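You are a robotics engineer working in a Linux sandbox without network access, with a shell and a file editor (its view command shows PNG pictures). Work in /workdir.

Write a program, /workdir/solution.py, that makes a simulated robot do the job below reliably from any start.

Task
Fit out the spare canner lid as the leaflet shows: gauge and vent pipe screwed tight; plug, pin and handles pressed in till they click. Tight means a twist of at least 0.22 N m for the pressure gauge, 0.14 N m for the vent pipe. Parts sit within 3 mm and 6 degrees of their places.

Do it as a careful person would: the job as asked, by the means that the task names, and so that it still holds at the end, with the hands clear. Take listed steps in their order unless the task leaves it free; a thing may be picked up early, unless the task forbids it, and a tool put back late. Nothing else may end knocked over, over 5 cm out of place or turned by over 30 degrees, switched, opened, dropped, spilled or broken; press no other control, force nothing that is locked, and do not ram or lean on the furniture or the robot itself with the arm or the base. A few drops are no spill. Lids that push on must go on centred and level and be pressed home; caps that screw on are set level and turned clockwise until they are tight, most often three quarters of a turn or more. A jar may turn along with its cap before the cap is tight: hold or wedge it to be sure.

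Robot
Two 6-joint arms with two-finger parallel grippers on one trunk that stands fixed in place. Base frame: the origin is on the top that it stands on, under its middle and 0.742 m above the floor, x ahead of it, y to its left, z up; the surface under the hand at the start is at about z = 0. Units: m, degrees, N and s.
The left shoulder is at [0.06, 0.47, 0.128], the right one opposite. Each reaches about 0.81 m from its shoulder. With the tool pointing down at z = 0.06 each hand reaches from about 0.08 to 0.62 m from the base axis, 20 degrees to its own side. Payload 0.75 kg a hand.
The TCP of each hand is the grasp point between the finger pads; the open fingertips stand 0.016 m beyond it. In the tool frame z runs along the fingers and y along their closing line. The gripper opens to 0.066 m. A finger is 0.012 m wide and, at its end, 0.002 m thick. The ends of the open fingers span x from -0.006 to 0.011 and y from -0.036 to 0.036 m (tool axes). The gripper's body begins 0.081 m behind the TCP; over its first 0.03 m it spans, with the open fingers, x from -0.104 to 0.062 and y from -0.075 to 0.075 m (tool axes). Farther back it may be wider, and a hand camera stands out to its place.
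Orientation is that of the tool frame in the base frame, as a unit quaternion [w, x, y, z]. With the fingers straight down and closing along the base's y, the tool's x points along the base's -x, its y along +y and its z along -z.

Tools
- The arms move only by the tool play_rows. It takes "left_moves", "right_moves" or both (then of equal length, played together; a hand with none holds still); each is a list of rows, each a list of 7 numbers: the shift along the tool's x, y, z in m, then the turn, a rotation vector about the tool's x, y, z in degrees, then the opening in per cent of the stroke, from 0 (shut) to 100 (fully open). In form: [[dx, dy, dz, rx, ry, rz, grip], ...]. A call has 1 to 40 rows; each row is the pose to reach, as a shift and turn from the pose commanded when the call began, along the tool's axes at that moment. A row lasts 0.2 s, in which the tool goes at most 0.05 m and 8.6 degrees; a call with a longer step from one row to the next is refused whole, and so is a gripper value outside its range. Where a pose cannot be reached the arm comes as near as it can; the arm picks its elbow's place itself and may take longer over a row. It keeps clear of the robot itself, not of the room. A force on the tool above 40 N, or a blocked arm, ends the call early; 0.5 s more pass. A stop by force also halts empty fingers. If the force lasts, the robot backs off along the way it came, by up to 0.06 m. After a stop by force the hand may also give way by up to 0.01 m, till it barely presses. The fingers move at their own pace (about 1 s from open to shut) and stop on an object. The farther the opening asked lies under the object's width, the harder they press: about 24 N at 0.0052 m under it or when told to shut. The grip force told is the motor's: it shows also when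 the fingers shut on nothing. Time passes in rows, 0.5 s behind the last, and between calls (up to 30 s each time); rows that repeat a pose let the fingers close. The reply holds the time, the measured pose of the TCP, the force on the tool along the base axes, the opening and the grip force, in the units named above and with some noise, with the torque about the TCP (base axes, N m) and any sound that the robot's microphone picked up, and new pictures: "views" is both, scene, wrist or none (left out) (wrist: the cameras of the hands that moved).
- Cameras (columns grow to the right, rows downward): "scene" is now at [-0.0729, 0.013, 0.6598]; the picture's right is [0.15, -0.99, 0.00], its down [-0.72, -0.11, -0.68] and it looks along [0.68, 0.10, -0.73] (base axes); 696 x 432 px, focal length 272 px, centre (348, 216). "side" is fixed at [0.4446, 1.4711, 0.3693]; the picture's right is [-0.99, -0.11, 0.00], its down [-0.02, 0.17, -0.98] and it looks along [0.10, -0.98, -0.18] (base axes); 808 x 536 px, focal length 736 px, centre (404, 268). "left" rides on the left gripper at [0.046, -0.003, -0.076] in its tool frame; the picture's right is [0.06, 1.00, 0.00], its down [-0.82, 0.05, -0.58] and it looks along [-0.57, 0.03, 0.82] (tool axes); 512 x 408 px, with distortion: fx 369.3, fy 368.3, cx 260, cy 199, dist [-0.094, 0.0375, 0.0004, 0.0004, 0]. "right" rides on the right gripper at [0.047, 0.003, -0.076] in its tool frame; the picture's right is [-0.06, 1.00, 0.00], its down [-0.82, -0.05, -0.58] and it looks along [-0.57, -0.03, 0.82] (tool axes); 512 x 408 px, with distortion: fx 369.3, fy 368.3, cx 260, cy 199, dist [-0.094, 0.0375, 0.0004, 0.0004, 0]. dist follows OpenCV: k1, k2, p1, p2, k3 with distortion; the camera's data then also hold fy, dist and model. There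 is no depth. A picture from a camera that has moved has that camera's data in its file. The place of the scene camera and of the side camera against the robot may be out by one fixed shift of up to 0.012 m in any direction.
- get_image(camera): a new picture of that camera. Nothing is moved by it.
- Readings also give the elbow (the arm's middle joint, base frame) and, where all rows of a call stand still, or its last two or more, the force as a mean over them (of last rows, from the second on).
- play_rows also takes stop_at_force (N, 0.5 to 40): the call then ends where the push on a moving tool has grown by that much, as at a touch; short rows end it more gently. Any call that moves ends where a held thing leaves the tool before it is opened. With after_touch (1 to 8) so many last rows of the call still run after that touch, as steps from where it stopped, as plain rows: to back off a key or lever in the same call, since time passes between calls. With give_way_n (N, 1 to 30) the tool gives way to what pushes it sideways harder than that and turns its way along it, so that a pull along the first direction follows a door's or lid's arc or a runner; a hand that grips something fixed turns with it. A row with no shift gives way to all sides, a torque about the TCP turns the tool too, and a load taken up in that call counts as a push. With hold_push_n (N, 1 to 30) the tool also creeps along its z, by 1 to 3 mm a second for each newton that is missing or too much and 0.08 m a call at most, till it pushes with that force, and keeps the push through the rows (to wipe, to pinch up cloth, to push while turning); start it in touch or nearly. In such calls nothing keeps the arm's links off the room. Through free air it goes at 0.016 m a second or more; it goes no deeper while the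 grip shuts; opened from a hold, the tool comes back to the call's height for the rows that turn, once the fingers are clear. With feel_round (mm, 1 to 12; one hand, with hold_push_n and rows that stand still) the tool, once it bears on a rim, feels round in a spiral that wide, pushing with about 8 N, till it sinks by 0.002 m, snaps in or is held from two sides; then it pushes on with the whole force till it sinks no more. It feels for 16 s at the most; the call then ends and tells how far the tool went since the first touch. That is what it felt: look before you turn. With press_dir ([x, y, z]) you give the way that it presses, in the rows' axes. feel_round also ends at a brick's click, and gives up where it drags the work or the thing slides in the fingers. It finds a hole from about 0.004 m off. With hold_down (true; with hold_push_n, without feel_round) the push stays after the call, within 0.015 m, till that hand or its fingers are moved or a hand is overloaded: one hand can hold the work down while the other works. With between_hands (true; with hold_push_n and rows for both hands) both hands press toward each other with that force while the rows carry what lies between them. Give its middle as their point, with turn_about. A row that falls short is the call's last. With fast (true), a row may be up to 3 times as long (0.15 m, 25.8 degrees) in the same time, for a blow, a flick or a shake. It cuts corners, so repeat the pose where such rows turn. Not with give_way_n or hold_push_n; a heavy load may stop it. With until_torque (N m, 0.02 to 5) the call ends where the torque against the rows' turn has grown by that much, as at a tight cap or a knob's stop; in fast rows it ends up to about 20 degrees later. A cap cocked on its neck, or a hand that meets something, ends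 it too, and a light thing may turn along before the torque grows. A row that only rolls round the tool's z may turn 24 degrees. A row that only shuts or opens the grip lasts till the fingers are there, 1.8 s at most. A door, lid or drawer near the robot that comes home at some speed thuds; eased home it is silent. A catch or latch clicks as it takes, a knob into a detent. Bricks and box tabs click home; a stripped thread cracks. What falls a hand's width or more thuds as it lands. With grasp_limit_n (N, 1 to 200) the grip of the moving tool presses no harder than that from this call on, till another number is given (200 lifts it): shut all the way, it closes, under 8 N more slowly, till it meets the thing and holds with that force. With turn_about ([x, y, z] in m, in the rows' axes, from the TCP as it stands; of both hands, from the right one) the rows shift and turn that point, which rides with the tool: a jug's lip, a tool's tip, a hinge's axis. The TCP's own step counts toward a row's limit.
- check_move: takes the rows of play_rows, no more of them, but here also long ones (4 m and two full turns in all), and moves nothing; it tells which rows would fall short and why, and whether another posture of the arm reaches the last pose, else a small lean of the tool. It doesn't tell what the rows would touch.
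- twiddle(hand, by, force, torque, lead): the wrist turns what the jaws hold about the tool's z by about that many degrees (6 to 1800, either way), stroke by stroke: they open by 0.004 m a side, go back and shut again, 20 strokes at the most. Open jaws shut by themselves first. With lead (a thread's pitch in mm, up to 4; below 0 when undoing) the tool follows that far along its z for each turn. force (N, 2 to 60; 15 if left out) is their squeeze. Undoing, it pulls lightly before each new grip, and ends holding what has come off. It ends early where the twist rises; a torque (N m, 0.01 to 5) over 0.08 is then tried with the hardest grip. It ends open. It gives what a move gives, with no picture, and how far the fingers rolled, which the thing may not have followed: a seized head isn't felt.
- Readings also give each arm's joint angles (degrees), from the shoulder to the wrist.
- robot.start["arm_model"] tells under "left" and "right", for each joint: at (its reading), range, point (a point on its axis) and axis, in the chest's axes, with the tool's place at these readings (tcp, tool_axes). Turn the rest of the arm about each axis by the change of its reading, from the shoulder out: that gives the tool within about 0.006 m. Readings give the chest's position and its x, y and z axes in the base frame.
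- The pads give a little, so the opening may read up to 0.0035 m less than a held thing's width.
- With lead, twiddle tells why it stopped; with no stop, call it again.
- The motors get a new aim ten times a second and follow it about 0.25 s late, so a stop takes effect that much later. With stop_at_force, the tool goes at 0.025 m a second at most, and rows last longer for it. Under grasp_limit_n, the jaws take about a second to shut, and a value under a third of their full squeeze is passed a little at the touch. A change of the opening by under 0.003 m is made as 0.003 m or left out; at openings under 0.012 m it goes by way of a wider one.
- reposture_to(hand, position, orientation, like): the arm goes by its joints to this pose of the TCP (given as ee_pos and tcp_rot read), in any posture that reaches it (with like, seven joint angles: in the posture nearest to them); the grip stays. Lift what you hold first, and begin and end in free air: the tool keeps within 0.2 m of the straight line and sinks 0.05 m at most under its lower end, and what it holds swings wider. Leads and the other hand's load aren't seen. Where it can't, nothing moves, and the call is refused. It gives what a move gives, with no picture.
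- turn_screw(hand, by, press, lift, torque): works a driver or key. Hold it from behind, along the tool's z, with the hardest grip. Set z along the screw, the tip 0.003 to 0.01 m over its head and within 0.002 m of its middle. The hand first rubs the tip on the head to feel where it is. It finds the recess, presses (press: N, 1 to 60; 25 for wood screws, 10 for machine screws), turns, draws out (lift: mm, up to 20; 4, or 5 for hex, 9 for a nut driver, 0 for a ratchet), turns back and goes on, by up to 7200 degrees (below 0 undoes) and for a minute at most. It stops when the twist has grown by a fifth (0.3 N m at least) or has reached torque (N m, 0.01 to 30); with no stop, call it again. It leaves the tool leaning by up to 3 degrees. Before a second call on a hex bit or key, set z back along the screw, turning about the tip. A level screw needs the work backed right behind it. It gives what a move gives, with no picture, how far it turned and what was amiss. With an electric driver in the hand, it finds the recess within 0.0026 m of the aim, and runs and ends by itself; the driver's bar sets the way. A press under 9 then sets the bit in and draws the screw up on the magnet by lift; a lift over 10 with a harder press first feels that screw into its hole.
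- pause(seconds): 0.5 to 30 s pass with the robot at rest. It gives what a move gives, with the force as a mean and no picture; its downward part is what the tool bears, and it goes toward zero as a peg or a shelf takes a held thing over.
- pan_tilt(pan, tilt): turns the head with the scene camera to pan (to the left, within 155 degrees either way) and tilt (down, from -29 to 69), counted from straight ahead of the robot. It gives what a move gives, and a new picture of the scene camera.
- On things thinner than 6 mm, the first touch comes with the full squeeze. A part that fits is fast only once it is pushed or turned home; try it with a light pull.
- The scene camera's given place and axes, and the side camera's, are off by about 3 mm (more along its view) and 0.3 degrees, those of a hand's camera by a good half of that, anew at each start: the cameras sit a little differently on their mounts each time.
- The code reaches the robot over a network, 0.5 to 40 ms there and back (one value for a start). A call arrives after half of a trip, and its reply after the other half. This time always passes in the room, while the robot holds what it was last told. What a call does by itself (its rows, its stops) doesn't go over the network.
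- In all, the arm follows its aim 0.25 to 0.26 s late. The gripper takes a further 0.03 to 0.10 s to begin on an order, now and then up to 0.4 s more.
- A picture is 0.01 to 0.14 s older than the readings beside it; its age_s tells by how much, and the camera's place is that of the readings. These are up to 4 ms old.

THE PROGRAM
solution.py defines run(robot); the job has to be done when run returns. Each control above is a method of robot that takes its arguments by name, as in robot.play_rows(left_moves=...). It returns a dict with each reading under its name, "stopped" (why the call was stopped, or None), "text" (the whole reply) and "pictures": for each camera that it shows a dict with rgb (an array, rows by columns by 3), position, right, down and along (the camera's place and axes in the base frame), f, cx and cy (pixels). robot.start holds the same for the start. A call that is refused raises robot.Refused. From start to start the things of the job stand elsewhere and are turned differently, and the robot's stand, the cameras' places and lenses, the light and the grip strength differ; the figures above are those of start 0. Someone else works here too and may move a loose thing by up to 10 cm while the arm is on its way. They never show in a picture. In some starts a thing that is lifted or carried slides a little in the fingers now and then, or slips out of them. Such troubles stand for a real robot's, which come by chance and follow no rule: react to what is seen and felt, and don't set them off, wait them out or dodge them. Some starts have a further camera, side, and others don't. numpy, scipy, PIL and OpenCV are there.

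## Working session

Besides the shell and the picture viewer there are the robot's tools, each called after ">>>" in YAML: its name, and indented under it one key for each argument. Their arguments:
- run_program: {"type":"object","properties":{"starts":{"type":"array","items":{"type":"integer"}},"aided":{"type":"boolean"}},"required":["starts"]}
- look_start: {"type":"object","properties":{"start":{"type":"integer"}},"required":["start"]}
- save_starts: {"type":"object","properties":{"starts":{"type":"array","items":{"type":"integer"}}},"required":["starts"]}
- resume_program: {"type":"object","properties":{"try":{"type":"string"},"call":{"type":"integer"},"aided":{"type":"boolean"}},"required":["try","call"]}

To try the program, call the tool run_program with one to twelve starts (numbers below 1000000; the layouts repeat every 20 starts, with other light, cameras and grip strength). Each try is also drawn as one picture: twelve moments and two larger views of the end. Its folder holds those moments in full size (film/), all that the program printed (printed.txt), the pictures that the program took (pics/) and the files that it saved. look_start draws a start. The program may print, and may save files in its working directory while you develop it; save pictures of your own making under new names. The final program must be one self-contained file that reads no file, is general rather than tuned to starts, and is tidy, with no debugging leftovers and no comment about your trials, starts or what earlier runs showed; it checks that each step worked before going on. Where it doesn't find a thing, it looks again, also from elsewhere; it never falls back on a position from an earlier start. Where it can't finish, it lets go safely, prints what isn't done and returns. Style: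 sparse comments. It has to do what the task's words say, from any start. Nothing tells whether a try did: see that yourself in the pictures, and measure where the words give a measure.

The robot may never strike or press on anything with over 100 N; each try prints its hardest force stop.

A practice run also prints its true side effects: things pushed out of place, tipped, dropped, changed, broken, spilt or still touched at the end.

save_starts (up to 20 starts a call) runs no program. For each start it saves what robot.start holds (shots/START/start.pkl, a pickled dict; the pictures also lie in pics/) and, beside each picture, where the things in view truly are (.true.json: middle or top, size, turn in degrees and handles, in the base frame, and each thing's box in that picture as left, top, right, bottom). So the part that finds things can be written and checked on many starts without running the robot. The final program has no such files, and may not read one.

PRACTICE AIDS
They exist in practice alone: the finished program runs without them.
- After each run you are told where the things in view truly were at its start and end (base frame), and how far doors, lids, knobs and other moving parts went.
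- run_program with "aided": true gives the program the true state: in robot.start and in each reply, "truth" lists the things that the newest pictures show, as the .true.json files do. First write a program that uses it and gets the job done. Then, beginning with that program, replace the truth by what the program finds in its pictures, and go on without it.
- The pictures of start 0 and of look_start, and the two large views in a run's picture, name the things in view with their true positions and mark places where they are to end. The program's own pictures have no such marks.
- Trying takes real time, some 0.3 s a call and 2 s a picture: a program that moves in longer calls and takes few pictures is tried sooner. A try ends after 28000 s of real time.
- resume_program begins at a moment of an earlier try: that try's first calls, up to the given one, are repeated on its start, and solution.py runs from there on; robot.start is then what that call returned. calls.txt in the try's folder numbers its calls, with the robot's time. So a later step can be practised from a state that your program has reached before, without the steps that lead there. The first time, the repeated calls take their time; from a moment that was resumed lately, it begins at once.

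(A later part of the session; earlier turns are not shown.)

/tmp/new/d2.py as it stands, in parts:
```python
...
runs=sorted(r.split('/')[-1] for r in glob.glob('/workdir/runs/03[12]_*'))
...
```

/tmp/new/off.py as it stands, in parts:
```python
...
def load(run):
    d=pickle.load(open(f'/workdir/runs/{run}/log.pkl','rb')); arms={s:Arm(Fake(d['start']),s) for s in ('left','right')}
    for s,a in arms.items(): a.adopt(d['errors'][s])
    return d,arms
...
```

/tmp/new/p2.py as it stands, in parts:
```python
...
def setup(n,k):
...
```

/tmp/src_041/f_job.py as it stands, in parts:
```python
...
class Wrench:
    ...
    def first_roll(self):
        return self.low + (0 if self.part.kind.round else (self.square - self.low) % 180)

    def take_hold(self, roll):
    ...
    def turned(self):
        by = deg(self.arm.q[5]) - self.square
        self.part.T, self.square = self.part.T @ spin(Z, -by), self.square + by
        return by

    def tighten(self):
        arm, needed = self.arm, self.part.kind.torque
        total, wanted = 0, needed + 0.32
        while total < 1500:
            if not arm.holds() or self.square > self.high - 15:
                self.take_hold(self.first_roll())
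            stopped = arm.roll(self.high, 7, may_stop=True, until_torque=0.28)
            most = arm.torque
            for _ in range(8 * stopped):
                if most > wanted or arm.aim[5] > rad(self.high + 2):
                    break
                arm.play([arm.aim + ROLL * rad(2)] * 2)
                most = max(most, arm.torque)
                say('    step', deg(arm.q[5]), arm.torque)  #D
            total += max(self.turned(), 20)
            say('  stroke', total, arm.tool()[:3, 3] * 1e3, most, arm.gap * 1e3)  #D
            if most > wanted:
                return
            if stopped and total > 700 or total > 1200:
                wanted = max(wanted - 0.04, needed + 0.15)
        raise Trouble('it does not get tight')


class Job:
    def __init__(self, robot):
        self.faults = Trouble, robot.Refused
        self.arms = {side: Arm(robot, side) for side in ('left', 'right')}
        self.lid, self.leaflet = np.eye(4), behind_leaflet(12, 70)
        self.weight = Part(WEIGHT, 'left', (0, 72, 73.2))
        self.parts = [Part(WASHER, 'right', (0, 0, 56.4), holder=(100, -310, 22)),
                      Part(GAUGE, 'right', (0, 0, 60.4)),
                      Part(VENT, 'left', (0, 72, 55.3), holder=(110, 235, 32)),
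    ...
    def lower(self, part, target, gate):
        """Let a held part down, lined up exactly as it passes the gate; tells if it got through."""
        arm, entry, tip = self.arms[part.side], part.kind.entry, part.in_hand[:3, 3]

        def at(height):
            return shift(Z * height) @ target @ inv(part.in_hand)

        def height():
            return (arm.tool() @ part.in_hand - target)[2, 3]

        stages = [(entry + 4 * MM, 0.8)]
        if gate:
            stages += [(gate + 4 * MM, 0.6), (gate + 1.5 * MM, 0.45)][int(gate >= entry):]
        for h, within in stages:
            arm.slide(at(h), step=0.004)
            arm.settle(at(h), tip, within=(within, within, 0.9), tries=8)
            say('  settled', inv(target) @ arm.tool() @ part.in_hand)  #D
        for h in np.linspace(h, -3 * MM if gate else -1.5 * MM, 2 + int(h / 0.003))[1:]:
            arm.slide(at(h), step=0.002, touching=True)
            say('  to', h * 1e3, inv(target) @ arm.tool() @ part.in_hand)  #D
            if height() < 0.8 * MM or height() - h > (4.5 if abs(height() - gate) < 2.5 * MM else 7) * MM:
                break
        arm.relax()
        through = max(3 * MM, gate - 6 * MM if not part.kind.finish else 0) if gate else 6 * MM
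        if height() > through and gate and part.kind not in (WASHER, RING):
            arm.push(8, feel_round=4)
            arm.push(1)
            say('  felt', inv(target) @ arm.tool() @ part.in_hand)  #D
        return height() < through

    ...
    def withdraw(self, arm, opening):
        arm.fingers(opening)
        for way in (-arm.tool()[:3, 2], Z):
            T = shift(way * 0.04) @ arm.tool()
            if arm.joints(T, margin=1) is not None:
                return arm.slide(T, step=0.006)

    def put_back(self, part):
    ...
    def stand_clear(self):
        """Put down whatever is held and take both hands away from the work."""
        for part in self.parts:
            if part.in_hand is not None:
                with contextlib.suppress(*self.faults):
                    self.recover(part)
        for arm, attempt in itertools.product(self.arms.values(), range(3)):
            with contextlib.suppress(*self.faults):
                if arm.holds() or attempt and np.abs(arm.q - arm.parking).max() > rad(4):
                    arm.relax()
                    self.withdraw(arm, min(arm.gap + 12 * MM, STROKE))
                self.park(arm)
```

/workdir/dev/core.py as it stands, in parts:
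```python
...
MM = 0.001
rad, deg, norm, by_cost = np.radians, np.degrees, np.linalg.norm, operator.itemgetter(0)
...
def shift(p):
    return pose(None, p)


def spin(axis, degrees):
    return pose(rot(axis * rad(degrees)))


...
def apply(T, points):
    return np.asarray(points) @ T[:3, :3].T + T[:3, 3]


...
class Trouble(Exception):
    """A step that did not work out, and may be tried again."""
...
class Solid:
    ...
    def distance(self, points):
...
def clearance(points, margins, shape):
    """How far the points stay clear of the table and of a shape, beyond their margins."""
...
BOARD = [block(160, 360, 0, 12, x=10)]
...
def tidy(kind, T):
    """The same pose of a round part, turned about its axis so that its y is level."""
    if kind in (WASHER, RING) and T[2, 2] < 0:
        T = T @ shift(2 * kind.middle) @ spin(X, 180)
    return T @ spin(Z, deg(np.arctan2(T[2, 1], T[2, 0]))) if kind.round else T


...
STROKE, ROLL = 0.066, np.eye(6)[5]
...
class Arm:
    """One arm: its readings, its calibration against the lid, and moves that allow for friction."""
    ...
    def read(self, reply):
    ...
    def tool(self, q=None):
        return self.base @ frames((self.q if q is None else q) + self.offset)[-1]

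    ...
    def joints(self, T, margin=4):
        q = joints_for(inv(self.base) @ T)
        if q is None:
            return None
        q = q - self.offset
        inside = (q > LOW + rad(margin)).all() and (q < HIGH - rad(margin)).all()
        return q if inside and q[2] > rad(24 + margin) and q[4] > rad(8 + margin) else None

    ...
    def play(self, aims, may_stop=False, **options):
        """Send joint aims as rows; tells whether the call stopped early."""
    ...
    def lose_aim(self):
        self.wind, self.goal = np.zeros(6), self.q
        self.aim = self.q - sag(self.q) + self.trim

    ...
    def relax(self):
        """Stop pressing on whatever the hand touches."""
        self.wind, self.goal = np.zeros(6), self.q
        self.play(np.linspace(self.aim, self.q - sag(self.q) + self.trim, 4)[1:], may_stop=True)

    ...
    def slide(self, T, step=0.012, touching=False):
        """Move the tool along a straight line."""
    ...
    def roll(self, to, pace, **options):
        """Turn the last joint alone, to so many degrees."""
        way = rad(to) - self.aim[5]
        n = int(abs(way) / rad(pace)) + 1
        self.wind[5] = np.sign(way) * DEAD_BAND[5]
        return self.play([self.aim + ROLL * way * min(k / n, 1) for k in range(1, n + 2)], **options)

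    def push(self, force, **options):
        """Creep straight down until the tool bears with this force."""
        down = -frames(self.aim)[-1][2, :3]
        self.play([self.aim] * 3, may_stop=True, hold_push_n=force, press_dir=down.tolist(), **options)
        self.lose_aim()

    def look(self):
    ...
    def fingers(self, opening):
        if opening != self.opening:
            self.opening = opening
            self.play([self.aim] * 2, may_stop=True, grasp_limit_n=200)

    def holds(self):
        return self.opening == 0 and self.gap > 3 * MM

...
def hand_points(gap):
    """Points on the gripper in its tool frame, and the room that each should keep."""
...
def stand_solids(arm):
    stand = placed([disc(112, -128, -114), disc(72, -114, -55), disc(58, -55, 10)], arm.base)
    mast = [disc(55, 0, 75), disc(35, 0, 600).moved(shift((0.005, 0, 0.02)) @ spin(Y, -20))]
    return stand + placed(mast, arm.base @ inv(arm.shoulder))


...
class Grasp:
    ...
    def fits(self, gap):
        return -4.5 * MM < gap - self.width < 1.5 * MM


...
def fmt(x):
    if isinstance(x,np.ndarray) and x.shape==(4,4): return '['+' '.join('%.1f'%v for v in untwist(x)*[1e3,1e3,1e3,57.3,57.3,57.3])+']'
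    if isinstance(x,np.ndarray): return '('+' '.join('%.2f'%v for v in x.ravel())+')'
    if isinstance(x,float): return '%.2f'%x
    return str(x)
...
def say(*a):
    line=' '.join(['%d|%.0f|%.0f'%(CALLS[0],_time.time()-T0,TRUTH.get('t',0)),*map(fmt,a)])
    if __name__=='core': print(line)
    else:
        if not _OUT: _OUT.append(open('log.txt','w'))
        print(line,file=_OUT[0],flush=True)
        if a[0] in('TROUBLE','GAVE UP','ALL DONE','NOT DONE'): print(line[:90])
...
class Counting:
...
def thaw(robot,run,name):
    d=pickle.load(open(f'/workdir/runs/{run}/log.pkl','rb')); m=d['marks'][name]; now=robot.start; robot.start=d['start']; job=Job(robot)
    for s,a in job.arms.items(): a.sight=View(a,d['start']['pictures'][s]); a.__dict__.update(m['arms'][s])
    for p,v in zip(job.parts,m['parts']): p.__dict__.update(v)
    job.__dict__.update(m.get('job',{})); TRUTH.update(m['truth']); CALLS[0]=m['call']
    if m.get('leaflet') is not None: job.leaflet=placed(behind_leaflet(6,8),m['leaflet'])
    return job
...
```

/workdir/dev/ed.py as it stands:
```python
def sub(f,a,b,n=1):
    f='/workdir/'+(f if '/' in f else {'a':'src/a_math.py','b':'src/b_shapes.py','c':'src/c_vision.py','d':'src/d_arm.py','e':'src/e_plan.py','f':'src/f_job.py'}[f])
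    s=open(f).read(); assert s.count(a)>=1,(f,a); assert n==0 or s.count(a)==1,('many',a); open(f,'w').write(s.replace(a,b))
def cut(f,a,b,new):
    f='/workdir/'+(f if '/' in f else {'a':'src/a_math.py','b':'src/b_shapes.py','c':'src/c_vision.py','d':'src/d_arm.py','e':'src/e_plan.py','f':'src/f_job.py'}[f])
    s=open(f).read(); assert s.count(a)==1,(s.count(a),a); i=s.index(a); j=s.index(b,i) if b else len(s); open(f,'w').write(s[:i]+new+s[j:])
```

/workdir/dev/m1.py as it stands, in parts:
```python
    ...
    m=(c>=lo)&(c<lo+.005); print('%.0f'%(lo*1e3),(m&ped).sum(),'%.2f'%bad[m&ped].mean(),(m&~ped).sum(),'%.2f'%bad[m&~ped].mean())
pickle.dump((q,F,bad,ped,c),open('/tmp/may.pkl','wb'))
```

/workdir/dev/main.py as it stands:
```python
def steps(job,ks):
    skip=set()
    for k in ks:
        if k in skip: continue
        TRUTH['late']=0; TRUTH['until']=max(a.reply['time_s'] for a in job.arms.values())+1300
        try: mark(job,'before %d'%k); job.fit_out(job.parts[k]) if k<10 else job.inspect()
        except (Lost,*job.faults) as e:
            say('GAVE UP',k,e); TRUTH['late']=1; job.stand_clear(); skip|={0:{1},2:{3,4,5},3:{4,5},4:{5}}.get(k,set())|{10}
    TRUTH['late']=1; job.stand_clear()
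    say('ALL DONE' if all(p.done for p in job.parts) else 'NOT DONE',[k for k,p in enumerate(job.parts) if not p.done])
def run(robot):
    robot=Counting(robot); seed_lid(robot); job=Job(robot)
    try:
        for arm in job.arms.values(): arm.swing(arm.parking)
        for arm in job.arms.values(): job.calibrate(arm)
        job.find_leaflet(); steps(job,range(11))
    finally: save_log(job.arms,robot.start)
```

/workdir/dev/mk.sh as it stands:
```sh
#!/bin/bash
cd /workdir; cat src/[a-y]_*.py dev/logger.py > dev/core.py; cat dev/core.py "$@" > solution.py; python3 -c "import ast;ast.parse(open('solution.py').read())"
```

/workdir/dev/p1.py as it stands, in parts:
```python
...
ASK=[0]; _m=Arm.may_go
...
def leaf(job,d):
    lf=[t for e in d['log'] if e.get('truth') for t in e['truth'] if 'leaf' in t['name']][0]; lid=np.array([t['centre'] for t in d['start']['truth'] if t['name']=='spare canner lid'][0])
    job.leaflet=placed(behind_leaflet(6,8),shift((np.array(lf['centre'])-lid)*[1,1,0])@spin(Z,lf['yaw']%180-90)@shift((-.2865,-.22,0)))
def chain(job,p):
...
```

```bash
cd /workdir; cat dev/ed.py dev/mkres.sh; PYTHONPATH=dev python3 - <<'E'
from ed import *
cut('f','    def tighten(self):','class Job:','''    def tighten(self):
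        """The joint's own friction shows in the torque, so a good deal more than needed is asked for."""
        arm, needed = self.arm, self.part.kind.torque
        total, wanted, least = 0, 2 * needed + 0.08, needed + 0.15
        while total < 1500:
            self.take_hold(self.first_roll())
            stopped = arm.roll(self.high, 7, may_stop=True, until_torque=needed + 0.07)
            most = arm.torque
            for _ in range(5 * stopped):
                if most > wanted or arm.aim[5] > rad(self.high + 2) or not arm.holds():
                    break
                arm.play([arm.aim + ROLL * rad(2)] * 2)
                most = max(most, arm.torque)
                say('    step', deg(arm.q[5]), arm.torque)  #D
            total += max(self.turned(), 20)
            say('  stroke', total, arm.tool()[:3, 3] * 1e3, most, arm.gap * 1e3)  #D
            arm.relax()
            if not self.part.grasp.fits(arm.gap):
                raise Trouble('the fingers slid off')
            if most > wanted:
                return
            if most > least:
                wanted = max(wanted - 0.04, least)
        raise Trouble('it does not get tight')


''')
sub('f','''            arm.push(8, feel_round=4)
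            arm.push(1)
''','''            arm.feel()
''')
sub('f','''            T = shift(way * 0.04) @ arm.tool()
            if arm.joints(T, margin=1) is not None:
                return arm.slide(T, step=0.006)
''','''            with contextlib.suppress(*self.faults):
                return arm.slide(shift(way * 0.04) @ arm.tool(), step=0.006)
''')
sub('d','''        self.play([self.aim] * 3, may_stop=True, hold_push_n=force, press_dir=down.tolist(), **options)
        self.lose_aim()
''','''        stopped = self.play([self.aim] * 3, may_stop=True, hold_push_n=force, press_dir=down.tolist(), **options)
        self.lose_aim()
        return stopped

    def feel(self):
        """Feel round for a hole. The robot's aim wanders meanwhile, and only a stop brings it back."""
        if not self.push(8, feel_round=4):
            self.play([self.aim + rad([0, 0.8, 0, 0, 0, 0])], may_stop=True, stop_at_force=0.5)
        self.push(1)
''')
E
grep -n "def tighten" -B3 -A30 src/f_job.py | tail -12
cat > dev/x1.py <<'E'
def run(robot):
    now=robot.start; robot=Counting(robot); job=thaw(robot,'041_start89','before 7'); a=job.arms['right']
    a.read(now); a.opening=0; a.lose_aim()
    def st(n): print(n,fmt(a.tool()),a.force,a.reply['stopped'],a.reply['time_s'])
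    st('start'); print(now['text'][:400])
    a.play([a.aim + rad([0, 0.8, 0, 0, 0, 0])], may_stop=True, stop_at_force=0.5); st('stop'); print(a.reply['text'][:300])
    a.push(1); st('push1')
    a.fingers(0.029); st('open')
    job.withdraw(a,0.029); st('withdrawn')
E
dev/mk.sh dev/x1.py
```

```text
def sub(f,a,b,n=1):
    f='/workdir/'+(f if '/' in f else {'a':'src/a_math.py','b':'src/b_shapes.py','c':'src/c_vision.py','d':'src/d_arm.py','e':'src/e_plan.py','f':'src/f_job.py'}[f])
    s=open(f).read(); assert s.count(a)>=1,(f,a); assert n==0 or s.count(a)==1,('many',a); open(f,'w').write(s.replace(a,b))
def cut(f,a,b,new):
    f='/workdir/'+(f if '/' in f else {'a':'src/a_math.py','b':'src/b_shapes.py','c':'src/c_vision.py','d':'src/d_arm.py','e':'src/e_plan.py','f':'src/f_job.py'}[f])
    s=open(f).read(); assert s.count(a)==1,(s.count(a),a); i=s.index(a); j=s.index(b,i) if b else len(s); open(f,'w').write(s[:i]+new+s[j:])
#!/bin/bash
# mkres.sh run k [order]
cd /workdir; (cat dev/main.py; echo "RUN='$1'; NAME='before $2'; ORDER=[$3]"; cat dev/res.py) > /tmp/res.py; dev/mk.sh /tmp/res.py; grep "MARK before $2" runs/$1/log.txt
69-            if most > wanted:
70-                return
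71-            if most > least:
72-                wanted = max(wanted - 0.04, least)
73-        raise Trouble('it does not get tight')
74-
75-
76-class Job:
77-    def __init__(self, robot):
78-        self.faults = Trouble, robot.Refused
79-        self.arms = {side: Arm(robot, side) for side in ('left', 'right')}
80-        self.lid, self.leaflet = np.eye(4), behind_leaflet(12, 70)
```

>>> resume_program:
  try: "041_start89"
  call: 1287
  aided: true

```text
start 89: the program ran to its end; ended at 1573 s after 4 calls; force stops 0; side effects: none; picture: runs/042_start89/film.png
truly, at the start (base frame, m): gauge washer middle [0.345, -0.315, 0.022], turned -90.0 degrees; regulator weight middle [0.192, 0.376, 0.031], turned 172.0 degrees; weight ring middle [0.27, 0.23, 0.024], turned -90.0 degrees; weight ring middle [0.27, 0.315, 0.024], turned -90.0 degrees; pressure gauge middle [0.357, -0.361, 0.023], turned -118.0 degrees; vent pipe middle [0.328, 0.343, 0.026], turned -160.0 degrees; safety plug middle [0.254, -0.272, 0.022], turned -38.0 degrees; lock pin middle [0.399, -0.225, 0.02], turned 92.0 degrees; lid handle middle [0.178, 0.254, 0.023], turned 46.0 degrees; lid handle middle [0.1, -0.251, 0.023], turned 57.0 degrees; spare canner lid middle [0.245, -0.005, 0.042], turned -90.0 degrees; canner board middle [0.255, -0.005, 0.016], turned -90.0 degrees; canner leaflet middle [0.525, 0.215, 0.133], turned -90.0 degrees
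truly, at the end (base frame, m): gauge washer middle [0.244, -0.005, 0.058], turned -125.0 degrees; regulator weight middle [0.245, 0.067, 0.098], turned 142.0 degrees; weight ring middle [0.244, 0.067, 0.081], turned -150.0 degrees; weight ring middle [0.246, 0.068, 0.088], turned -156.0 degrees; pressure gauge middle [0.245, -0.005, 0.099], turned -91.0 degrees; vent pipe middle [0.245, 0.067, 0.075], turned -27.0 degrees; safety plug middle [0.245, -0.077, 0.064], turned -21.0 degrees; lock pin middle [0.173, -0.005, 0.068], turned -135.0 degrees; lid handle middle [0.178, 0.254, 0.023], turned 46.0 degrees; lid handle middle [0.1, -0.251, 0.023], turned 56.0 degrees; spare canner lid middle [0.245, -0.005, 0.042], turned -90.0 degrees; canner board middle [0.255, -0.005, 0.016], turned -90.0 degrees; canner leaflet middle [0.525, 0.215, 0.133], turned -90.0 degrees
start [-81.4 -4.8 80.9 -28.9 119.5 17.5] [5.4 2.1 7. ] None 1567.5
time_s: 1567.5
left_ee_pos: [0.2792, 0.4321, 0.3283]
left_tcp_rot: [0.048, 0.083, 0.995, -0.003]
left_contact_force: [-1.4, -0.4, -0.3]
left_mean force: [0.04, -0.01, 0.0]
left_wrist_torque: [-0.01, 0.04, 0.01]
left_finger_gap: 0.066
left_grip_force: 0.1
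left_joint angles: [9.9, -26.0, 0.0, 95.8, -0.1, 104.7, 0.4]
left_elbow: [-0.017, 0.4831, 0.424]
right_ee_pos: [0.1536, 0.0023, 0.0842]
right_tcp
stop [-81.1 -4.8 81.2 -28.9 119.3 17.6] [ 0.9 -2.1  2.7] stopped in row 1 (right hand): the force on the tool changed by as much as was asked; the commanded pose now lies on the row's line, as far along as the tool got 1568.5
time_s: 1568.5
left_ee_pos: [0.2792, 0.4321, 0.3283]
left_tcp_rot: [0.048, 0.083, 0.995, -0.003]
left_contact_force: [0.3, 0.4, 0.1]
left_wrist_torque: [0.0, 0.03, 0.02]
left_finger_gap: 0.066
left_grip_force: 0.1
left_joint angles: [9.9, -26.0, 0.0, 95.8, -0.1, 104.7, 0.4]
left_elbow: [-0.017, 0.48
push1 [-81.1 -4.9 81.3 -28.9 119.5 17.5] [ 0.3 -1.5  2.4] None 1569.7
open [-81.1 -4.8 81.2 -28.9 119.5 17.5] [ 0.2 -1.5  0.9] None 1570.8
withdrawn [-109.2 -21.4 96.4 -28.7 119.7 17.1] [-0.8  5.5 -2. ] None 1572.9
```

```bash
cd /workdir; PYTHONPATH=dev python3 - <<'E'
from ed import *
sub('f','''            arm.relax()
            if not self.part.grasp.fits(arm.gap):
''','''            if not self.part.grasp.fits(arm.gap):
''')
E
dev/mk.sh dev/main.py; cd dev; cat > may1.py <<'E'
from off import *
import re,collections
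S=[]
for f in sorted(glob.glob('/workdir/runs/041*/log.pkl')):
    d,arms=load(f.split('/')[3])
    for e in d['log']:
        if e['tag']=='may':
            a=arms[e['side']]; P=apply(a.tool(e['q']),hand_points(STROKE)[0]); ds=[s.distance(P).min() for s in stand_solids(a)]
            t=e['text']; ok='8' not in t.split('(')[0] and '9' not in t.split('(')[0]
            S.append((e['side'],e['q'],ds,ok,t[:200],f))
    del d
pickle.dump(S,open('/tmp/may.pkl','wb'))
print(len(S),collections.Counter(re.sub(r'[-0-9.]+','N',re.sub(r'[0-9]+, ','',s[4]))[:130] for s in S).most_common(12))
D=np.array([s[2] for s in S])*1e3; ok=np.array([s[3] for s in S])
for k in range(5):
    m=D.argmin(1)==k
    print(k,[ '%d:%d/%d'%(lo,(~ok[m&(D[:,k]>=lo)&(D[:,k]<lo+5)]).sum(),(m&(D[:,k]>=lo)&(D[:,k]<lo+5)).sum()) for lo in range(-5,56,5)])
E
python3 may1.py
```

```text
3871 [('every row is in reach', 3338), ("right hand would fall short: row N (row N: the arm would meet the robot's body; short by N m and N degrees; no clear posture reach", 406), ("left hand would fall short: row N (row N: the arm would meet the robot's body; short by N m and N degrees; no clear posture reache", 68), ("right hand would fall short: row N (row N: the arm would meet the robot's body; short by N m and N degrees; another posture of the", 59)]
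0 ['-5:8/8', '0:65/66', '5:54/57', '10:131/131', '15:48/50', '20:9/10', '25:7/8', '30:3/8', '35:2/9', '40:0/12', '45:0/8', '50:2/12', '55:0/0']
1 ['-5:0/0', '0:1/1', '5:9/9', '10:15/15', '15:6/6', '20:2/2', '25:1/4', '30:1/1', '35:0/0', '40:0/1', '45:0/1', '50:0/3', '55:0/0']
2 ['-5:0/0', '0:1/1', '5:5/5', '10:1/1', '15:0/0', '20:3/5', '25:0/13', '30:0/5', '35:0/6', '40:0/16', '45:0/9', '50:0/5', '55:0/0']
3 ['-5:0/0', '0:0/0', '5:3/18', '10:9/126', '15:29/202', '20:35/270', '25:16/353', '30:33/286', '35:9/371', '40:0/461', '45:0/383', '50:0/475', '55:0/0']
4 ['-5:0/0', '0:0/0', '5:0/13', '10:0/25', '15:4/36', '20:9/58', '25:0/43', '30:0/44', '35:0/55', '40:0/59', '45:0/65', '50:0/40', '55:0/0']
```

```bash
cd /workdir/dev; cat > rp.py <<'E'
from p1 import *
def may(a,q):
    ASK[0]+=1; P=apply(a.tool(q),hand_points(STROKE)[0]); return all(s.distance(P).min()>m*MM for s,m in zip(stand_solids(a),(28,25,7,10,10)))
Arm.may_go=may
def displaced(job,p,rng):
    known=job.known(p)+job.leaflet; T0=p.T
    for _ in range(200):
        a=rng.uniform(0,7); v=rng.uniform(.02,.1)*np.array([np.cos(a),np.sin(a),0]); c=apply(T0,p.kind.middle)
        T=shift(c+v)@spin(Z,rng.uniform(-30,30))@shift(-c)@T0
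        H=apply(T,p.kind.hull); on=BOARD[0].distance(H*[1,1,0]+Z*.006)<0
        if on.any() and not on.all(): continue
        T=shift(Z*(.012*on.all()-H[:,2].min()))@T
        if clearance(apply(T,p.kind.hull)+Z*.0035,0,[s for s in known if s not in BOARD])>.003: return T
if __name__=='__main__':
  rng=np.random.default_rng(int(sys.argv[1])); t00=time.time()
  while time.time()-t00<float(sys.argv[2]):
    run=runs[rng.integers(len(runs))]; k=int(rng.choice([0,1,1,2,2,3,4,5,6,7,7,8,9])); n=int(run[9:])
    d,job,p,*_=setup(n,k); leaf(job,d); T=displaced(job,p,rng); t0=time.time()
    if T is None: continue
    p.T=tidy(p.kind,T); line=chain(job,p)
    print(n,k,p.kind.name[:4],fmt(apply(T,p.kind.middle)*1e3),line,'%.0fs'%(time.time()-t0),flush=True)
    if any(w in line for w in ('NONE','LOOP','R1','R2')): pickle.dump((n,k,T,line),open('/tmp/bad_%d_%d_%d.pkl'%(n,k,rng.integers(1000)),'wb'))
E
cp core.py /tmp/core_keep.py; rm -f /tmp/bad_*; (OMP_NUM_THREADS=1 OPENBLAS_NUM_THREADS=1 nohup python3 rp.py 1 3000 > /tmp/rp1.txt 2>&1 &) ; (OMP_NUM_THREADS=1 OPENBLAS_NUM_THREADS=1 nohup python3 rp.py 2 3000 > /tmp/rp2.txt 2>&1 &); sleep 60; cat /tmp/rp1.txt /tmp/rp2.txt; free -m; cd ..; rm -rf /tmp/src_043; cp -r src /tmp/src_043; grep -c "def feel" solution.py
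```

```text
31 4 ring (-5.95 279.09 15.50)  1.4:0,0 5s
27 3 weig (-86.31 246.93 37.13)  -0.2:0,0 1s
38 4 ring (-30.85 296.50 15.50)  1.3:0,0 5s
23 3 weig (124.08 405.12 25.20)  -0.1:0,0 1s
31 4 ring (105.98 288.28 15.50)  1.3:0,0 5s
27 5 ring (84.91 337.04 15.50)  1.4:0,0 5s
29 0 wash (80.48 -396.02 2.00)  1.2:1,0 1s
38 2 vent (-22.49 206.56 27.00)  2.5:0,54 5s
22 6 plug (147.47 -226.61 21.61)  0.3:0,0 2s
38 2 vent (-81.58 307.50 27.00)  2.4:0,47 4s
28 5 ring (-0.16 388.09 3.50)  1.4:0,0 1s
27 1 gaug (76.89 -465.92 20.83)  4.3:1,-54U -0.2:1,0 a49 39s
29 3 weig (-40.93 426.98 30.84)  0.3:0,0 a29 1s
35 8 hand (110.42 184.72 23.47)  1.5:2,-12 2s
               total        used        free      shared  buff/cache   available
Mem:            3984         564        2216          13        1449        3420
Swap:              0           0           0
1
```

>>> run_program:
  starts: [100,103,104,108,113,115,118,119,109,110,116,117]
  aided: true

```text
start 100: the program ran to its end; ended at 2136 s after 1260 calls; force stops 0; side effects: none; picture: runs/043_start100/film.png
truly, at the start (base frame, m): gauge washer middle [0.445, -0.315, 0.022], turned -90.0 degrees; regulator weight middle [0.483, 0.219, 0.037], turned 171.0 degrees; weight ring middle [0.37, 0.23, 0.024], turned -90.0 degrees; weight ring middle [0.37, 0.315, 0.024], turned -90.0 degrees; pressure gauge middle [0.514, -0.273, 0.023], turned -19.0 degrees; vent pipe middle [0.196, 0.298, 0.026], turned -145.0 degrees; safety plug middle [0.543, -0.19, 0.01], turned -31.0 degrees; lock pin middle [0.438, -0.403, 0.007], turned -169.0 degrees; lid handle middle [0.298, 0.24, 0.023], turned -31.0 degrees; lid handle middle [0.226, -0.272, 0.023], turned 142.0 degrees; spare canner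 lid middle [0.345, -0.005, 0.042], turned -90.0 degrees; canner board middle [0.355, -0.005, 0.016], turned -90.0 degrees; canner leaflet middle [0.632, 0.2, 0.133], turned -91.0 degrees
truly, at the end (base frame, m): gauge washer middle [0.346, -0.005, 0.058], turned -29.0 degrees; regulator weight middle [0.346, 0.066, 0.098], turned 139.0 degrees; weight ring middle [0.347, 0.066, 0.081], turned -144.0 degrees; weight ring middle [0.346, 0.066, 0.088], turned -130.0 degrees; pressure gauge middle [0.346, -0.005, 0.099], turned -105.0 degrees; vent pipe middle [0.346, 0.067, 0.075], turned 69.0 degrees; safety plug middle [0.345, -0.077, 0.064], turned -5.0 degrees; lock pin middle [0.274, -0.005, 0.067], turned 2.0 degrees; lid handle middle [0.346, 0.155, 0.039], turned 90.0 degrees; lid handle middle [0.345, -0.165, 0.039], turned 90.0 degrees
147|532|306 TROUBLE gauge it has moved
452|1157|579 TROUBLE gauge stopped in row 17 (right hand): the held thing left the tool; t
1260|3231|2136 ALL DONE []

start 103: the program ran to its end; ended at 1777 s after 1304 calls; force stops 0; side effects: none; picture: runs/043_start103/film.png
truly, at the start (base frame, m): gauge washer middle [0.345, -0.315, 0.022], turned -90.0 degrees; regulator weight middle [0.39, 0.323, 0.037], turned -77.0 degrees; weight ring middle [0.27, 0.23, 0.024], turned -90.0 degrees; weight ring middle [0.27, 0.315, 0.024], turned -90.0 degrees; pressure gauge middle [0.401, -0.339, 0.023], turned -61.0 degrees; vent pipe middle [0.355, 0.23, 0.032], turned -90.0 degrees; safety plug middle [0.372, -0.273, 0.022], turned 1.0 degrees; lock pin middle [0.225, -0.399, 0.008], turned -107.0 degrees; lid handle middle [0.097, 0.23, 0.023], turned 99.0 degrees; lid handle middle [0.125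, -0.268, 0.023], turned -64.0 degrees; spare canner lid middle [0.245, -0.005, 0.042], turned -90.0 degrees; canner board middle [0.255, -0.005, 0.016], turned -90.0 degrees; canner leaflet middle [0.525, 0.215, 0.133], turned -90.0 degrees
truly, at the end (base frame, m): gauge washer middle [0.245, -0.005, 0.058], turned -10.0 degrees; regulator weight middle [0.246, 0.068, 0.098], turned -92.0 degrees; weight ring middle [0.246, 0.069, 0.081], turned -152.0 degrees; weight ring middle [0.246, 0.067, 0.088], turned -163.0 degrees; pressure gauge middle [0.245, -0.004, 0.099], turned -90.0 degrees; vent pipe middle [0.246, 0.068, 0.075], turned -124.0 degrees; safety plug middle [0.245, -0.076, 0.064], turned 41.0 degrees; lock pin middle [0.173, -0.004, 0.067], turned 169.0 degrees; lid handle middle [0.246, 0.156, 0.039], turned -90.0 degrees; lid handle middle [0.245, -0.164, 0.039], turned -90.0 degrees; canner leaflet middle [0.525, 0.215, 0.133], turned -90.0 degrees
1304|2742|1777 ALL DONE []

start 104: the program ran to its end; ended at 1856 s after 1023 calls; force stops 0; side effects: none; picture: runs/043_start104/film.png
truly, at the start (base frame, m): gauge washer middle [0.395, -0.315, 0.022], turned -90.0 degrees; regulator weight middle [0.432, 0.265, 0.037], turned -94.0 degrees; weight ring middle [0.32, 0.23, 0.024], turned -90.0 degrees; weight ring middle [0.32, 0.315, 0.024], turned -90.0 degrees; pressure gauge middle [0.484, -0.172, 0.019], turned -128.0 degrees; vent pipe middle [0.107, 0.123, 0.01], turned -37.0 degrees; safety plug middle [0.442, -0.314, 0.022], turned -146.0 degrees; lock pin middle [0.321, -0.286, 0.02], turned 61.0 degrees; lid handle middle [0.18, 0.281, 0.023], turned 71.0 degrees; lid handle middle [0.185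, -0.336, 0.023], turned -40.0 degrees; spare canner lid middle [0.295, -0.005, 0.042], turned -90.0 degrees; canner board middle [0.305, -0.005, 0.016], turned -90.0 degrees; canner leaflet middle [0.575, 0.215, 0.133], turned -90.0 degrees
truly, at the end (base frame, m): gauge washer middle [0.294, -0.005, 0.058], turned -54.0 degrees; regulator weight middle [0.295, 0.068, 0.098], turned -97.0 degrees; weight ring middle [0.295, 0.067, 0.081], turned -146.0 degrees; weight ring middle [0.296, 0.068, 0.088], turned -135.0 degrees; pressure gauge middle [0.295, -0.005, 0.099], turned -91.0 degrees; vent pipe middle [0.295, 0.067, 0.075], turned 139.0 degrees; safety plug middle [0.295, -0.077, 0.064], turned -110.0 degrees; lock pin middle [0.223, -0.005, 0.067], turned 167.0 degrees; lid handle middle [0.295, 0.155, 0.039], turned 90.0 degrees; lid handle middle [0.296, -0.165, 0.039], turned -90.0 degrees; canner leaflet middle [0.575, 0.215, 0.133], turned -90.0 degrees
787|2070|1364 TROUBLE pin it does not click
810|2114|1406 TROUBLE pin it does not click
831|2157|1445 TROUBLE pin it does not click
852|2198|1485 TROUBLE pin it does not click
883|2285|1560 TROUBLE handle it has moved
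901|2334|1591 TROUBLE handle it has moved
1023|2621|1856 ALL DONE []

start 108: the program ran to its end; ended at 1765 s after 984 calls; force stops 0; side effects: none; picture: runs/043_start108/film.png
truly, at the start (base frame, m): gauge washer middle [0.445, -0.315, 0.022], turned -90.0 degrees; regulator weight middle [0.468, 0.404, 0.015], turned -157.0 degrees; weight ring middle [0.37, 0.23, 0.024], turned -90.0 degrees; weight ring middle [0.37, 0.315, 0.024], turned -90.0 degrees; pressure gauge middle [0.541, -0.097, 0.016], turned -32.0 degrees; vent pipe middle [0.241, 0.213, 0.026], turned 107.0 degrees; safety plug middle [0.532, -0.241, 0.01], turned -45.0 degrees; lock pin middle [0.477, -0.358, 0.02], turned -141.0 degrees; lid handle middle [0.237, 0.387, 0.015], turned -135.0 degrees; lid handle middle [0.282, -0.379, 0.02], turned 176.0 degrees; spare canner lid middle [0.345, -0.005, 0.042], turned -90.0 degrees; canner board middle [0.355, -0.005, 0.016], turned -90.0 degrees; canner leaflet middle [0.636, 0.232, 0.133], turned -90.0 degrees
truly, at the end (base frame, m): gauge washer middle [0.346, -0.005, 0.058], turned -76.0 degrees; regulator weight middle [0.345, 0.067, 0.098], turned -127.0 degrees; weight ring middle [0.344, 0.066, 0.081], turned -143.0 degrees; weight ring middle [0.345, 0.066, 0.088], turned -128.0 degrees; pressure gauge middle [0.345, -0.004, 0.099], turned -92.0 degrees; vent pipe middle [0.345, 0.068, 0.075], turned -7.0 degrees; safety plug middle [0.345, -0.076, 0.064], turned 16.0 degrees; lock pin middle [0.273, -0.004, 0.067], turned 123.0 degrees; lid handle middle [0.345, 0.156, 0.039], turned -90.0 degrees; lid handle middle [0.345, -0.164, 0.039], turned 90.0 degrees
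984|2782|1765 ALL DONE []

start 113: the program ran to its end; ended at 2164 s after 1100 calls; force stops 0; side effects: none; picture: runs/043_start113/film.png
truly, at the start (base frame, m): gauge washer middle [0.445, -0.315, 0.022], turned -90.0 degrees; regulator weight middle [0.485, 0.278, 0.037], turned -50.0 degrees; weight ring middle [0.37, 0.23, 0.024], turned -90.0 degrees; weight ring middle [0.37, 0.315, 0.024], turned -90.0 degrees; pressure gauge middle [0.533, -0.099, 0.018], turned 82.0 degrees; vent pipe middle [0.301, 0.415, 0.014], turned -116.0 degrees; safety plug middle [0.532, -0.308, 0.009], turned -114.0 degrees; lock pin middle [0.445, -0.35, 0.02], turned -168.0 degrees; lid handle middle [0.281, 0.259, 0.023], turned -26.0 degrees; lid handle middle [0.298, -0.296, 0.023], turned 153.0 degrees; spare canner lid middle [0.345, -0.005, 0.042], turned -90.0 degrees; canner board middle [0.355, -0.005, 0.016], turned -90.0 degrees; canner leaflet middle [0.633, 0.178, 0.133], turned -90.0 degrees
truly, at the end (base frame, m): gauge washer middle [0.344, -0.013, 0.058], turned -82.0 degrees; regulator weight middle [0.346, 0.058, 0.098], turned -64.0 degrees; weight ring middle [0.346, 0.057, 0.081], turned -138.0 degrees; weight ring middle [0.346, 0.058, 0.088], turned -140.0 degrees; pressure gauge middle [0.345, -0.013, 0.099], turned 62.0 degrees; vent pipe middle [0.346, 0.059, 0.075], turned -140.0 degrees; safety plug middle [0.345, -0.085, 0.064], turned -105.0 degrees; lock pin middle [0.273, -0.013, 0.067], turned 168.0 degrees; lid handle middle [0.346, 0.147, 0.039], turned 90.0 degrees; lid handle middle [0.344, -0.173, 0.039], turned 90.0 degrees
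639|2236|1276 TROUBLE vent pipe the fingers slid off
1100|3278|2164 ALL DONE []

start 115: the program ran to its end; ended at 1792 s after 934 calls; force stops 0; side effects: none; picture: runs/043_start115/film.png
truly, at the start (base frame, m): gauge washer middle [0.445, -0.315, 0.022], turned -90.0 degrees; regulator weight middle [0.486, 0.376, 0.031], turned 63.0 degrees; weight ring middle [0.37, 0.23, 0.024], turned -90.0 degrees; weight ring middle [0.37, 0.315, 0.024], turned -90.0 degrees; pressure gauge middle [0.406, -0.23, 0.023], turned 40.0 degrees; vent pipe middle [0.267, 0.345, 0.026], turned 133.0 degrees; safety plug middle [0.395, -0.381, 0.01], turned -144.0 degrees; lock pin middle [0.436, -0.361, 0.02], turned -92.0 degrees; lid handle middle [0.451, 0.267, 0.023], turned -87.0 degrees; lid handle middle [0.183, -0.324, 0.017], turned 0.0 degrees; spare canner lid middle [0.345, -0.005, 0.042], turned -90.0 degrees; canner board middle [0.355, -0.005, 0.016], turned -90.0 degrees; canner leaflet middle [0.638, 0.211, 0.133], turned -90.0 degrees
truly, at the end (base frame, m): gauge washer middle [0.343, -0.002, 0.058], turned -52.0 degrees; regulator weight middle [0.343, 0.069, 0.098], turned -82.0 degrees; weight ring middle [0.343, 0.069, 0.081], turned -145.0 degrees; weight ring middle [0.343, 0.069, 0.088], turned -151.0 degrees; pressure gauge middle [0.343, -0.003, 0.099], turned -90.0 degrees; vent pipe middle [0.342, 0.069, 0.075], turned 115.0 degrees; safety plug middle [0.344, -0.075, 0.064], turned -167.0 degrees; lock pin middle [0.271, -0.004, 0.067], turned 162.0 degrees; lid handle middle [0.341, 0.157, 0.039], turned 91.0 degrees; lid handle middle [0.345, -0.163, 0.039], turned 91.0 degrees
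765|2394|1446 TROUBLE handle it is sliding out of the fingers
837|2581|1593 TROUBLE handle it has moved
934|2783|1792 ALL DONE []

start 118: the program ran to its end; ended at 3075 s after 1578 calls; force stops 0; side effects: none; picture: runs/043_start118/film.png
truly, at the start (base frame, m): gauge washer middle [0.345, -0.315, 0.022], turned -90.0 degrees; regulator weight middle [0.344, 0.398, 0.015], turned -3.0 degrees; weight ring middle [0.27, 0.23, 0.024], turned -90.0 degrees; weight ring middle [0.27, 0.315, 0.024], turned -90.0 degrees; pressure gauge middle [0.425, -0.117, 0.021], turned 74.0 degrees; vent pipe middle [0.206, 0.228, 0.026], turned -153.0 degrees; safety plug middle [0.378, -0.414, 0.01], turned -27.0 degrees; lock pin middle [0.384, -0.253, 0.02], turned 19.0 degrees; lid handle middle [0.177, 0.372, 0.019], turned 118.0 degrees; lid handle middle [0.186, -0.234, 0.023], turned 77.0 degrees; spare canner lid middle [0.245, -0.005, 0.042], turned -90.0 degrees; canner leaflet middle [0.525, 0.215, 0.133], turned -90.0 degrees; canner board middle [0.255, -0.005, 0.016], turned -90.0 degrees
truly, at the end (base frame, m): gauge washer middle [0.245, -0.006, 0.058], turned 174.0 degrees; regulator weight middle [0.245, 0.066, 0.098], turned 88.0 degrees; weight ring middle [0.244, 0.118, 0.042], turned -77.0 degrees; weight ring middle [0.27, 0.315, 0.024], turned -90.0 degrees; pressure gauge middle [0.245, -0.007, 0.099], turned -91.0 degrees; vent pipe middle [0.245, 0.065, 0.075], turned 41.0 degrees; safety plug middle [0.245, -0.079, 0.064], turned 28.0 degrees; lock pin middle [0.173, -0.006, 0.067], turned -147.0 degrees; lid handle middle [0.245, 0.153, 0.039], turned -90.0 degrees; lid handle middle [0.245, -0.167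, 0.039], turned 90.0 degrees; canner leaflet middle [0.525, 0.215, 0.133], turned -90.0 degrees
434|816|445 TROUBLE gauge it is sliding out of the fingers
757|1913|1140 TROUBLE ring stopped in row 13 (left hand): the held thing left the tool; th
920|2690|1765 TROUBLE ring no way to grasp it
1028|3149|2185 TROUBLE ring the arm fell short
1085|3352|2390 GAVE UP 4 dev time limit
1458|3950|2860 TROUBLE handle it does not click
1578|4180|3075 NOT DONE [4, 5]

start 119: the program ran to its end; ended at 1764 s after 848 calls; force stops 0; side effects: none; picture: runs/043_start119/film.png
truly, at the start (base frame, m): gauge washer middle [0.445, -0.315, 0.022], turned -90.0 degrees; regulator weight middle [0.44, 0.354, 0.037], turned -25.0 degrees; weight ring middle [0.37, 0.23, 0.024], turned -90.0 degrees; weight ring middle [0.37, 0.315, 0.024], turned -90.0 degrees; pressure gauge middle [0.555, -0.062, 0.011], turned 135.0 degrees; vent pipe middle [0.217, 0.317, 0.026], turned 67.0 degrees; safety plug middle [0.428, -0.396, 0.01], turned 105.0 degrees; lock pin middle [0.5, -0.261, 0.02], turned 101.0 degrees; lid handle middle [0.298, 0.304, 0.023], turned -169.0 degrees; lid handle middle [0.294, -0.306, 0.023], turned 148.0 degrees; spare canner lid middle [0.345, -0.005, 0.042], turned -90.0 degrees; canner board middle [0.355, -0.005, 0.016], turned -90.0 degrees; canner leaflet middle [0.636, 0.231, 0.133], turned -90.0 degrees
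truly, at the end (base frame, m): gauge washer middle [0.345, -0.005, 0.058], turned -51.0 degrees; regulator weight middle [0.345, 0.067, 0.098], turned -73.0 degrees; weight ring middle [0.346, 0.067, 0.081], turned -147.0 degrees; weight ring middle [0.345, 0.068, 0.088], turned -133.0 degrees; pressure gauge middle [0.345, -0.005, 0.099], turned -90.0 degrees; vent pipe middle [0.346, 0.067, 0.075], turned 142.0 degrees; safety plug middle [0.345, -0.077, 0.064], turned 164.0 degrees; lock pin middle [0.273, -0.004, 0.067], turned 134.0 degrees; lid handle middle [0.346, 0.155, 0.039], turned -90.0 degrees; lid handle middle [0.345, -0.165, 0.039], turned 90.0 degrees
848|2730|1764 ALL DONE []

start 109: the program ran to its end; ended at 2190 s after 1504 calls; force stops 0; side effects: none; picture: runs/043_start109/film.png
truly, at the start (base frame, m): gauge washer middle [0.345, -0.315, 0.022], turned -90.0 degrees; regulator weight middle [0.192, 0.376, 0.031], turned 173.0 degrees; weight ring middle [0.27, 0.23, 0.024], turned -90.0 degrees; weight ring middle [0.27, 0.315, 0.024], turned -90.0 degrees; pressure gauge middle [0.357, -0.361, 0.023], turned -118.0 degrees; vent pipe middle [0.328, 0.343, 0.026], turned -160.0 degrees; safety plug middle [0.254, -0.272, 0.022], turned -38.0 degrees; lock pin middle [0.399, -0.224, 0.02], turned 92.0 degrees; lid handle middle [0.178, 0.254, 0.023], turned 46.0 degrees; lid handle middle [0.1, -0.251, 0.023], turned 57.0 degrees; spare canner lid middle [0.245, -0.005, 0.042], turned -90.0 degrees; canner board middle [0.255, -0.005, 0.016], turned -90.0 degrees; canner leaflet middle [0.525, 0.215, 0.133], turned -90.0 degrees
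truly, at the end (base frame, m): gauge washer middle [0.242, -0.008, 0.058], turned -54.0 degrees; regulator weight middle [0.243, 0.064, 0.098], turned 136.0 degrees; weight ring middle [0.242, 0.064, 0.081], turned -143.0 degrees; weight ring middle [0.243, 0.063, 0.088], turned -170.0 degrees; pressure gauge middle [0.243, -0.008, 0.099], turned -90.0 degrees; vent pipe middle [0.243, 0.064, 0.075], turned 7.0 degrees; safety plug middle [0.243, -0.08, 0.064], turned -26.0 degrees; lock pin middle [0.171, -0.008, 0.067], turned -111.0 degrees; lid handle middle [0.243, 0.152, 0.039], turned 90.0 degrees; lid handle middle [0.243, -0.168, 0.039], turned -90.0 degrees; canner leaflet middle [0.525, 0.215, 0.133], turned -90.0 degrees
193|623|379 TROUBLE washer it does not go on
783|1747|1005 TROUBLE vent pipe stopped in row 1 (left hand): the held thing left the tool
1504|3256|2190 ALL DONE []

start 110: the program ran to its end; ended at 1814 s after 880 calls; force stops 0; side effects: none; picture: runs/043_start110/film.png
truly, at the start (base frame, m): gauge washer middle [0.445, -0.365, 0.022], turned -90.0 degrees; regulator weight middle [0.284, 0.291, 0.037], turned 132.0 degrees; weight ring middle [0.37, 0.18, 0.024], turned -90.0 degrees; weight ring middle [0.37, 0.265, 0.024], turned -90.0 degrees; pressure gauge middle [0.406, -0.323, 0.023], turned -32.0 degrees; vent pipe middle [0.453, 0.262, 0.026], turned -171.0 degrees; safety plug middle [0.495, -0.383, 0.022], turned -143.0 degrees; lock pin middle [0.497, -0.272, 0.02], turned -144.0 degrees; lid handle middle [0.189, 0.171, 0.022], turned 67.0 degrees; lid handle middle [0.224, -0.365, 0.023], turned 57.0 degrees; spare canner lid middle [0.345, -0.055, 0.042], turned -90.0 degrees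; canner board middle [0.355, -0.055, 0.016], turned -90.0 degrees; canner leaflet middle [0.633, 0.162, 0.133], turned -89.0 degrees
truly, at the end (base frame, m): gauge washer middle [0.346, -0.059, 0.058], turned -40.0 degrees; regulator weight middle [0.346, 0.014, 0.098], turned 99.0 degrees; weight ring middle [0.346, 0.014, 0.081], turned -118.0 degrees; weight ring middle [0.345, 0.014, 0.088], turned 170.0 degrees; pressure gauge middle [0.346, -0.058, 0.099], turned -91.0 degrees; vent pipe middle [0.347, 0.014, 0.075], turned 60.0 degrees; safety plug middle [0.345, -0.13, 0.064], turned -96.0 degrees; lock pin middle [0.274, -0.057, 0.067], turned 150.0 degrees; lid handle middle [0.347, 0.102, 0.039], turned 89.0 degrees; lid handle middle [0.344, -0.218, 0.039], turned 89.0 degrees
402|1475|865 TROUBLE vent pipe the fingers slid off
715|2182|1445 TROUBLE pin it does not click
745|2265|1520 TROUBLE handle it has moved
880|2578|1814 ALL DONE []

start 116: the program ran to its end; ended at 1668 s after 1289 calls; force stops 0; side effects: none; picture: runs/043_start116/film.png
truly, at the start (base frame, m): gauge washer middle [0.345, -0.315, 0.022], turned -90.0 degrees; regulator weight middle [0.369, 0.261, 0.037], turned 148.0 degrees; weight ring middle [0.27, 0.23, 0.024], turned -90.0 degrees; weight ring middle [0.27, 0.315, 0.024], turned -90.0 degrees; pressure gauge middle [0.374, -0.375, 0.02], turned -64.0 degrees; vent pipe middle [0.382, 0.392, 0.014], turned -41.0 degrees; safety plug middle [0.355, -0.231, 0.022], turned 111.0 degrees; lock pin middle [0.32, -0.418, 0.008], turned -11.0 degrees; lid handle middle [0.083, 0.259, 0.02], turned -159.0 degrees; lid handle middle [0.218, -0.282, 0.023], turned -155.0 degrees; spare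 canner lid middle [0.245, -0.005, 0.042], turned -90.0 degrees; canner board middle [0.255, -0.005, 0.016], turned -90.0 degrees; canner leaflet middle [0.531, 0.185, 0.133], turned -92.0 degrees
truly, at the end (base frame, m): gauge washer middle [0.245, -0.005, 0.058], turned -52.0 degrees; regulator weight middle [0.245, 0.066, 0.098], turned 137.0 degrees; weight ring middle [0.245, 0.067, 0.081], turned -169.0 degrees; weight ring middle [0.245, 0.066, 0.088], turned -170.0 degrees; pressure gauge middle [0.245, -0.005, 0.099], turned -89.0 degrees; vent pipe middle [0.245, 0.067, 0.075], turned -1.0 degrees; safety plug middle [0.245, -0.077, 0.064], turned 123.0 degrees; lock pin middle [0.173, -0.005, 0.067], turned -149.0 degrees; lid handle middle [0.245, 0.155, 0.039], turned -90.0 degrees; lid handle middle [0.245, -0.165, 0.039], turned 90.0 degrees; canner leaflet middle [0.531, 0.185, 0.133], turned -92.0 degrees
336|616|329 TROUBLE gauge it has moved
1289|2538|1668 ALL DONE []

start 117: the program ran to its end; ended at 2136 s after 1007 calls; force stops 0; side effects: none; picture: runs/043_start117/film.png
truly, at the start (base frame, m): gauge washer middle [0.445, -0.315, 0.022], turned -90.0 degrees; regulator weight middle [0.486, 0.333, 0.037], turned 64.0 degrees; weight ring middle [0.37, 0.23, 0.024], turned -90.0 degrees; weight ring middle [0.37, 0.315, 0.024], turned -90.0 degrees; pressure gauge middle [0.403, -0.23, 0.023], turned 59.0 degrees; vent pipe middle [0.24, 0.317, 0.026], turned -119.0 degrees; safety plug middle [0.507, -0.221, 0.022], turned 81.0 degrees; lock pin middle [0.348, -0.391, 0.013], turned -79.0 degrees; lid handle middle [0.4, 0.391, 0.011], turned -102.0 degrees; lid handle middle [0.308, -0.277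, 0.023], turned -115.0 degrees; spare canner lid middle [0.345, -0.005, 0.042], turned -90.0 degrees; canner board middle [0.355, -0.005, 0.016], turned -90.0 degrees; canner leaflet middle [0.63, 0.183, 0.133], turned -89.0 degrees
truly, at the end (base frame, m): gauge washer middle [0.345, -0.005, 0.058], turned -28.0 degrees; regulator weight middle [0.345, 0.066, 0.098], turned 52.0 degrees; weight ring middle [0.346, 0.065, 0.081], turned -147.0 degrees; weight ring middle [0.346, 0.065, 0.088], turned -139.0 degrees; pressure gauge middle [0.345, -0.006, 0.099], turned -90.0 degrees; vent pipe middle [0.345, 0.066, 0.075], turned 40.0 degrees; safety plug middle [0.344, -0.078, 0.064], turned 113.0 degrees; lock pin middle [0.273, -0.006, 0.067], turned 159.0 degrees; lid handle middle [0.345, 0.154, 0.039], turned -90.0 degrees; lid handle middle [0.344, -0.166, 0.039], turned 90.0 degrees
936|3064|1957 TROUBLE handle it has moved
1007|3238|2136 ALL DONE []
```

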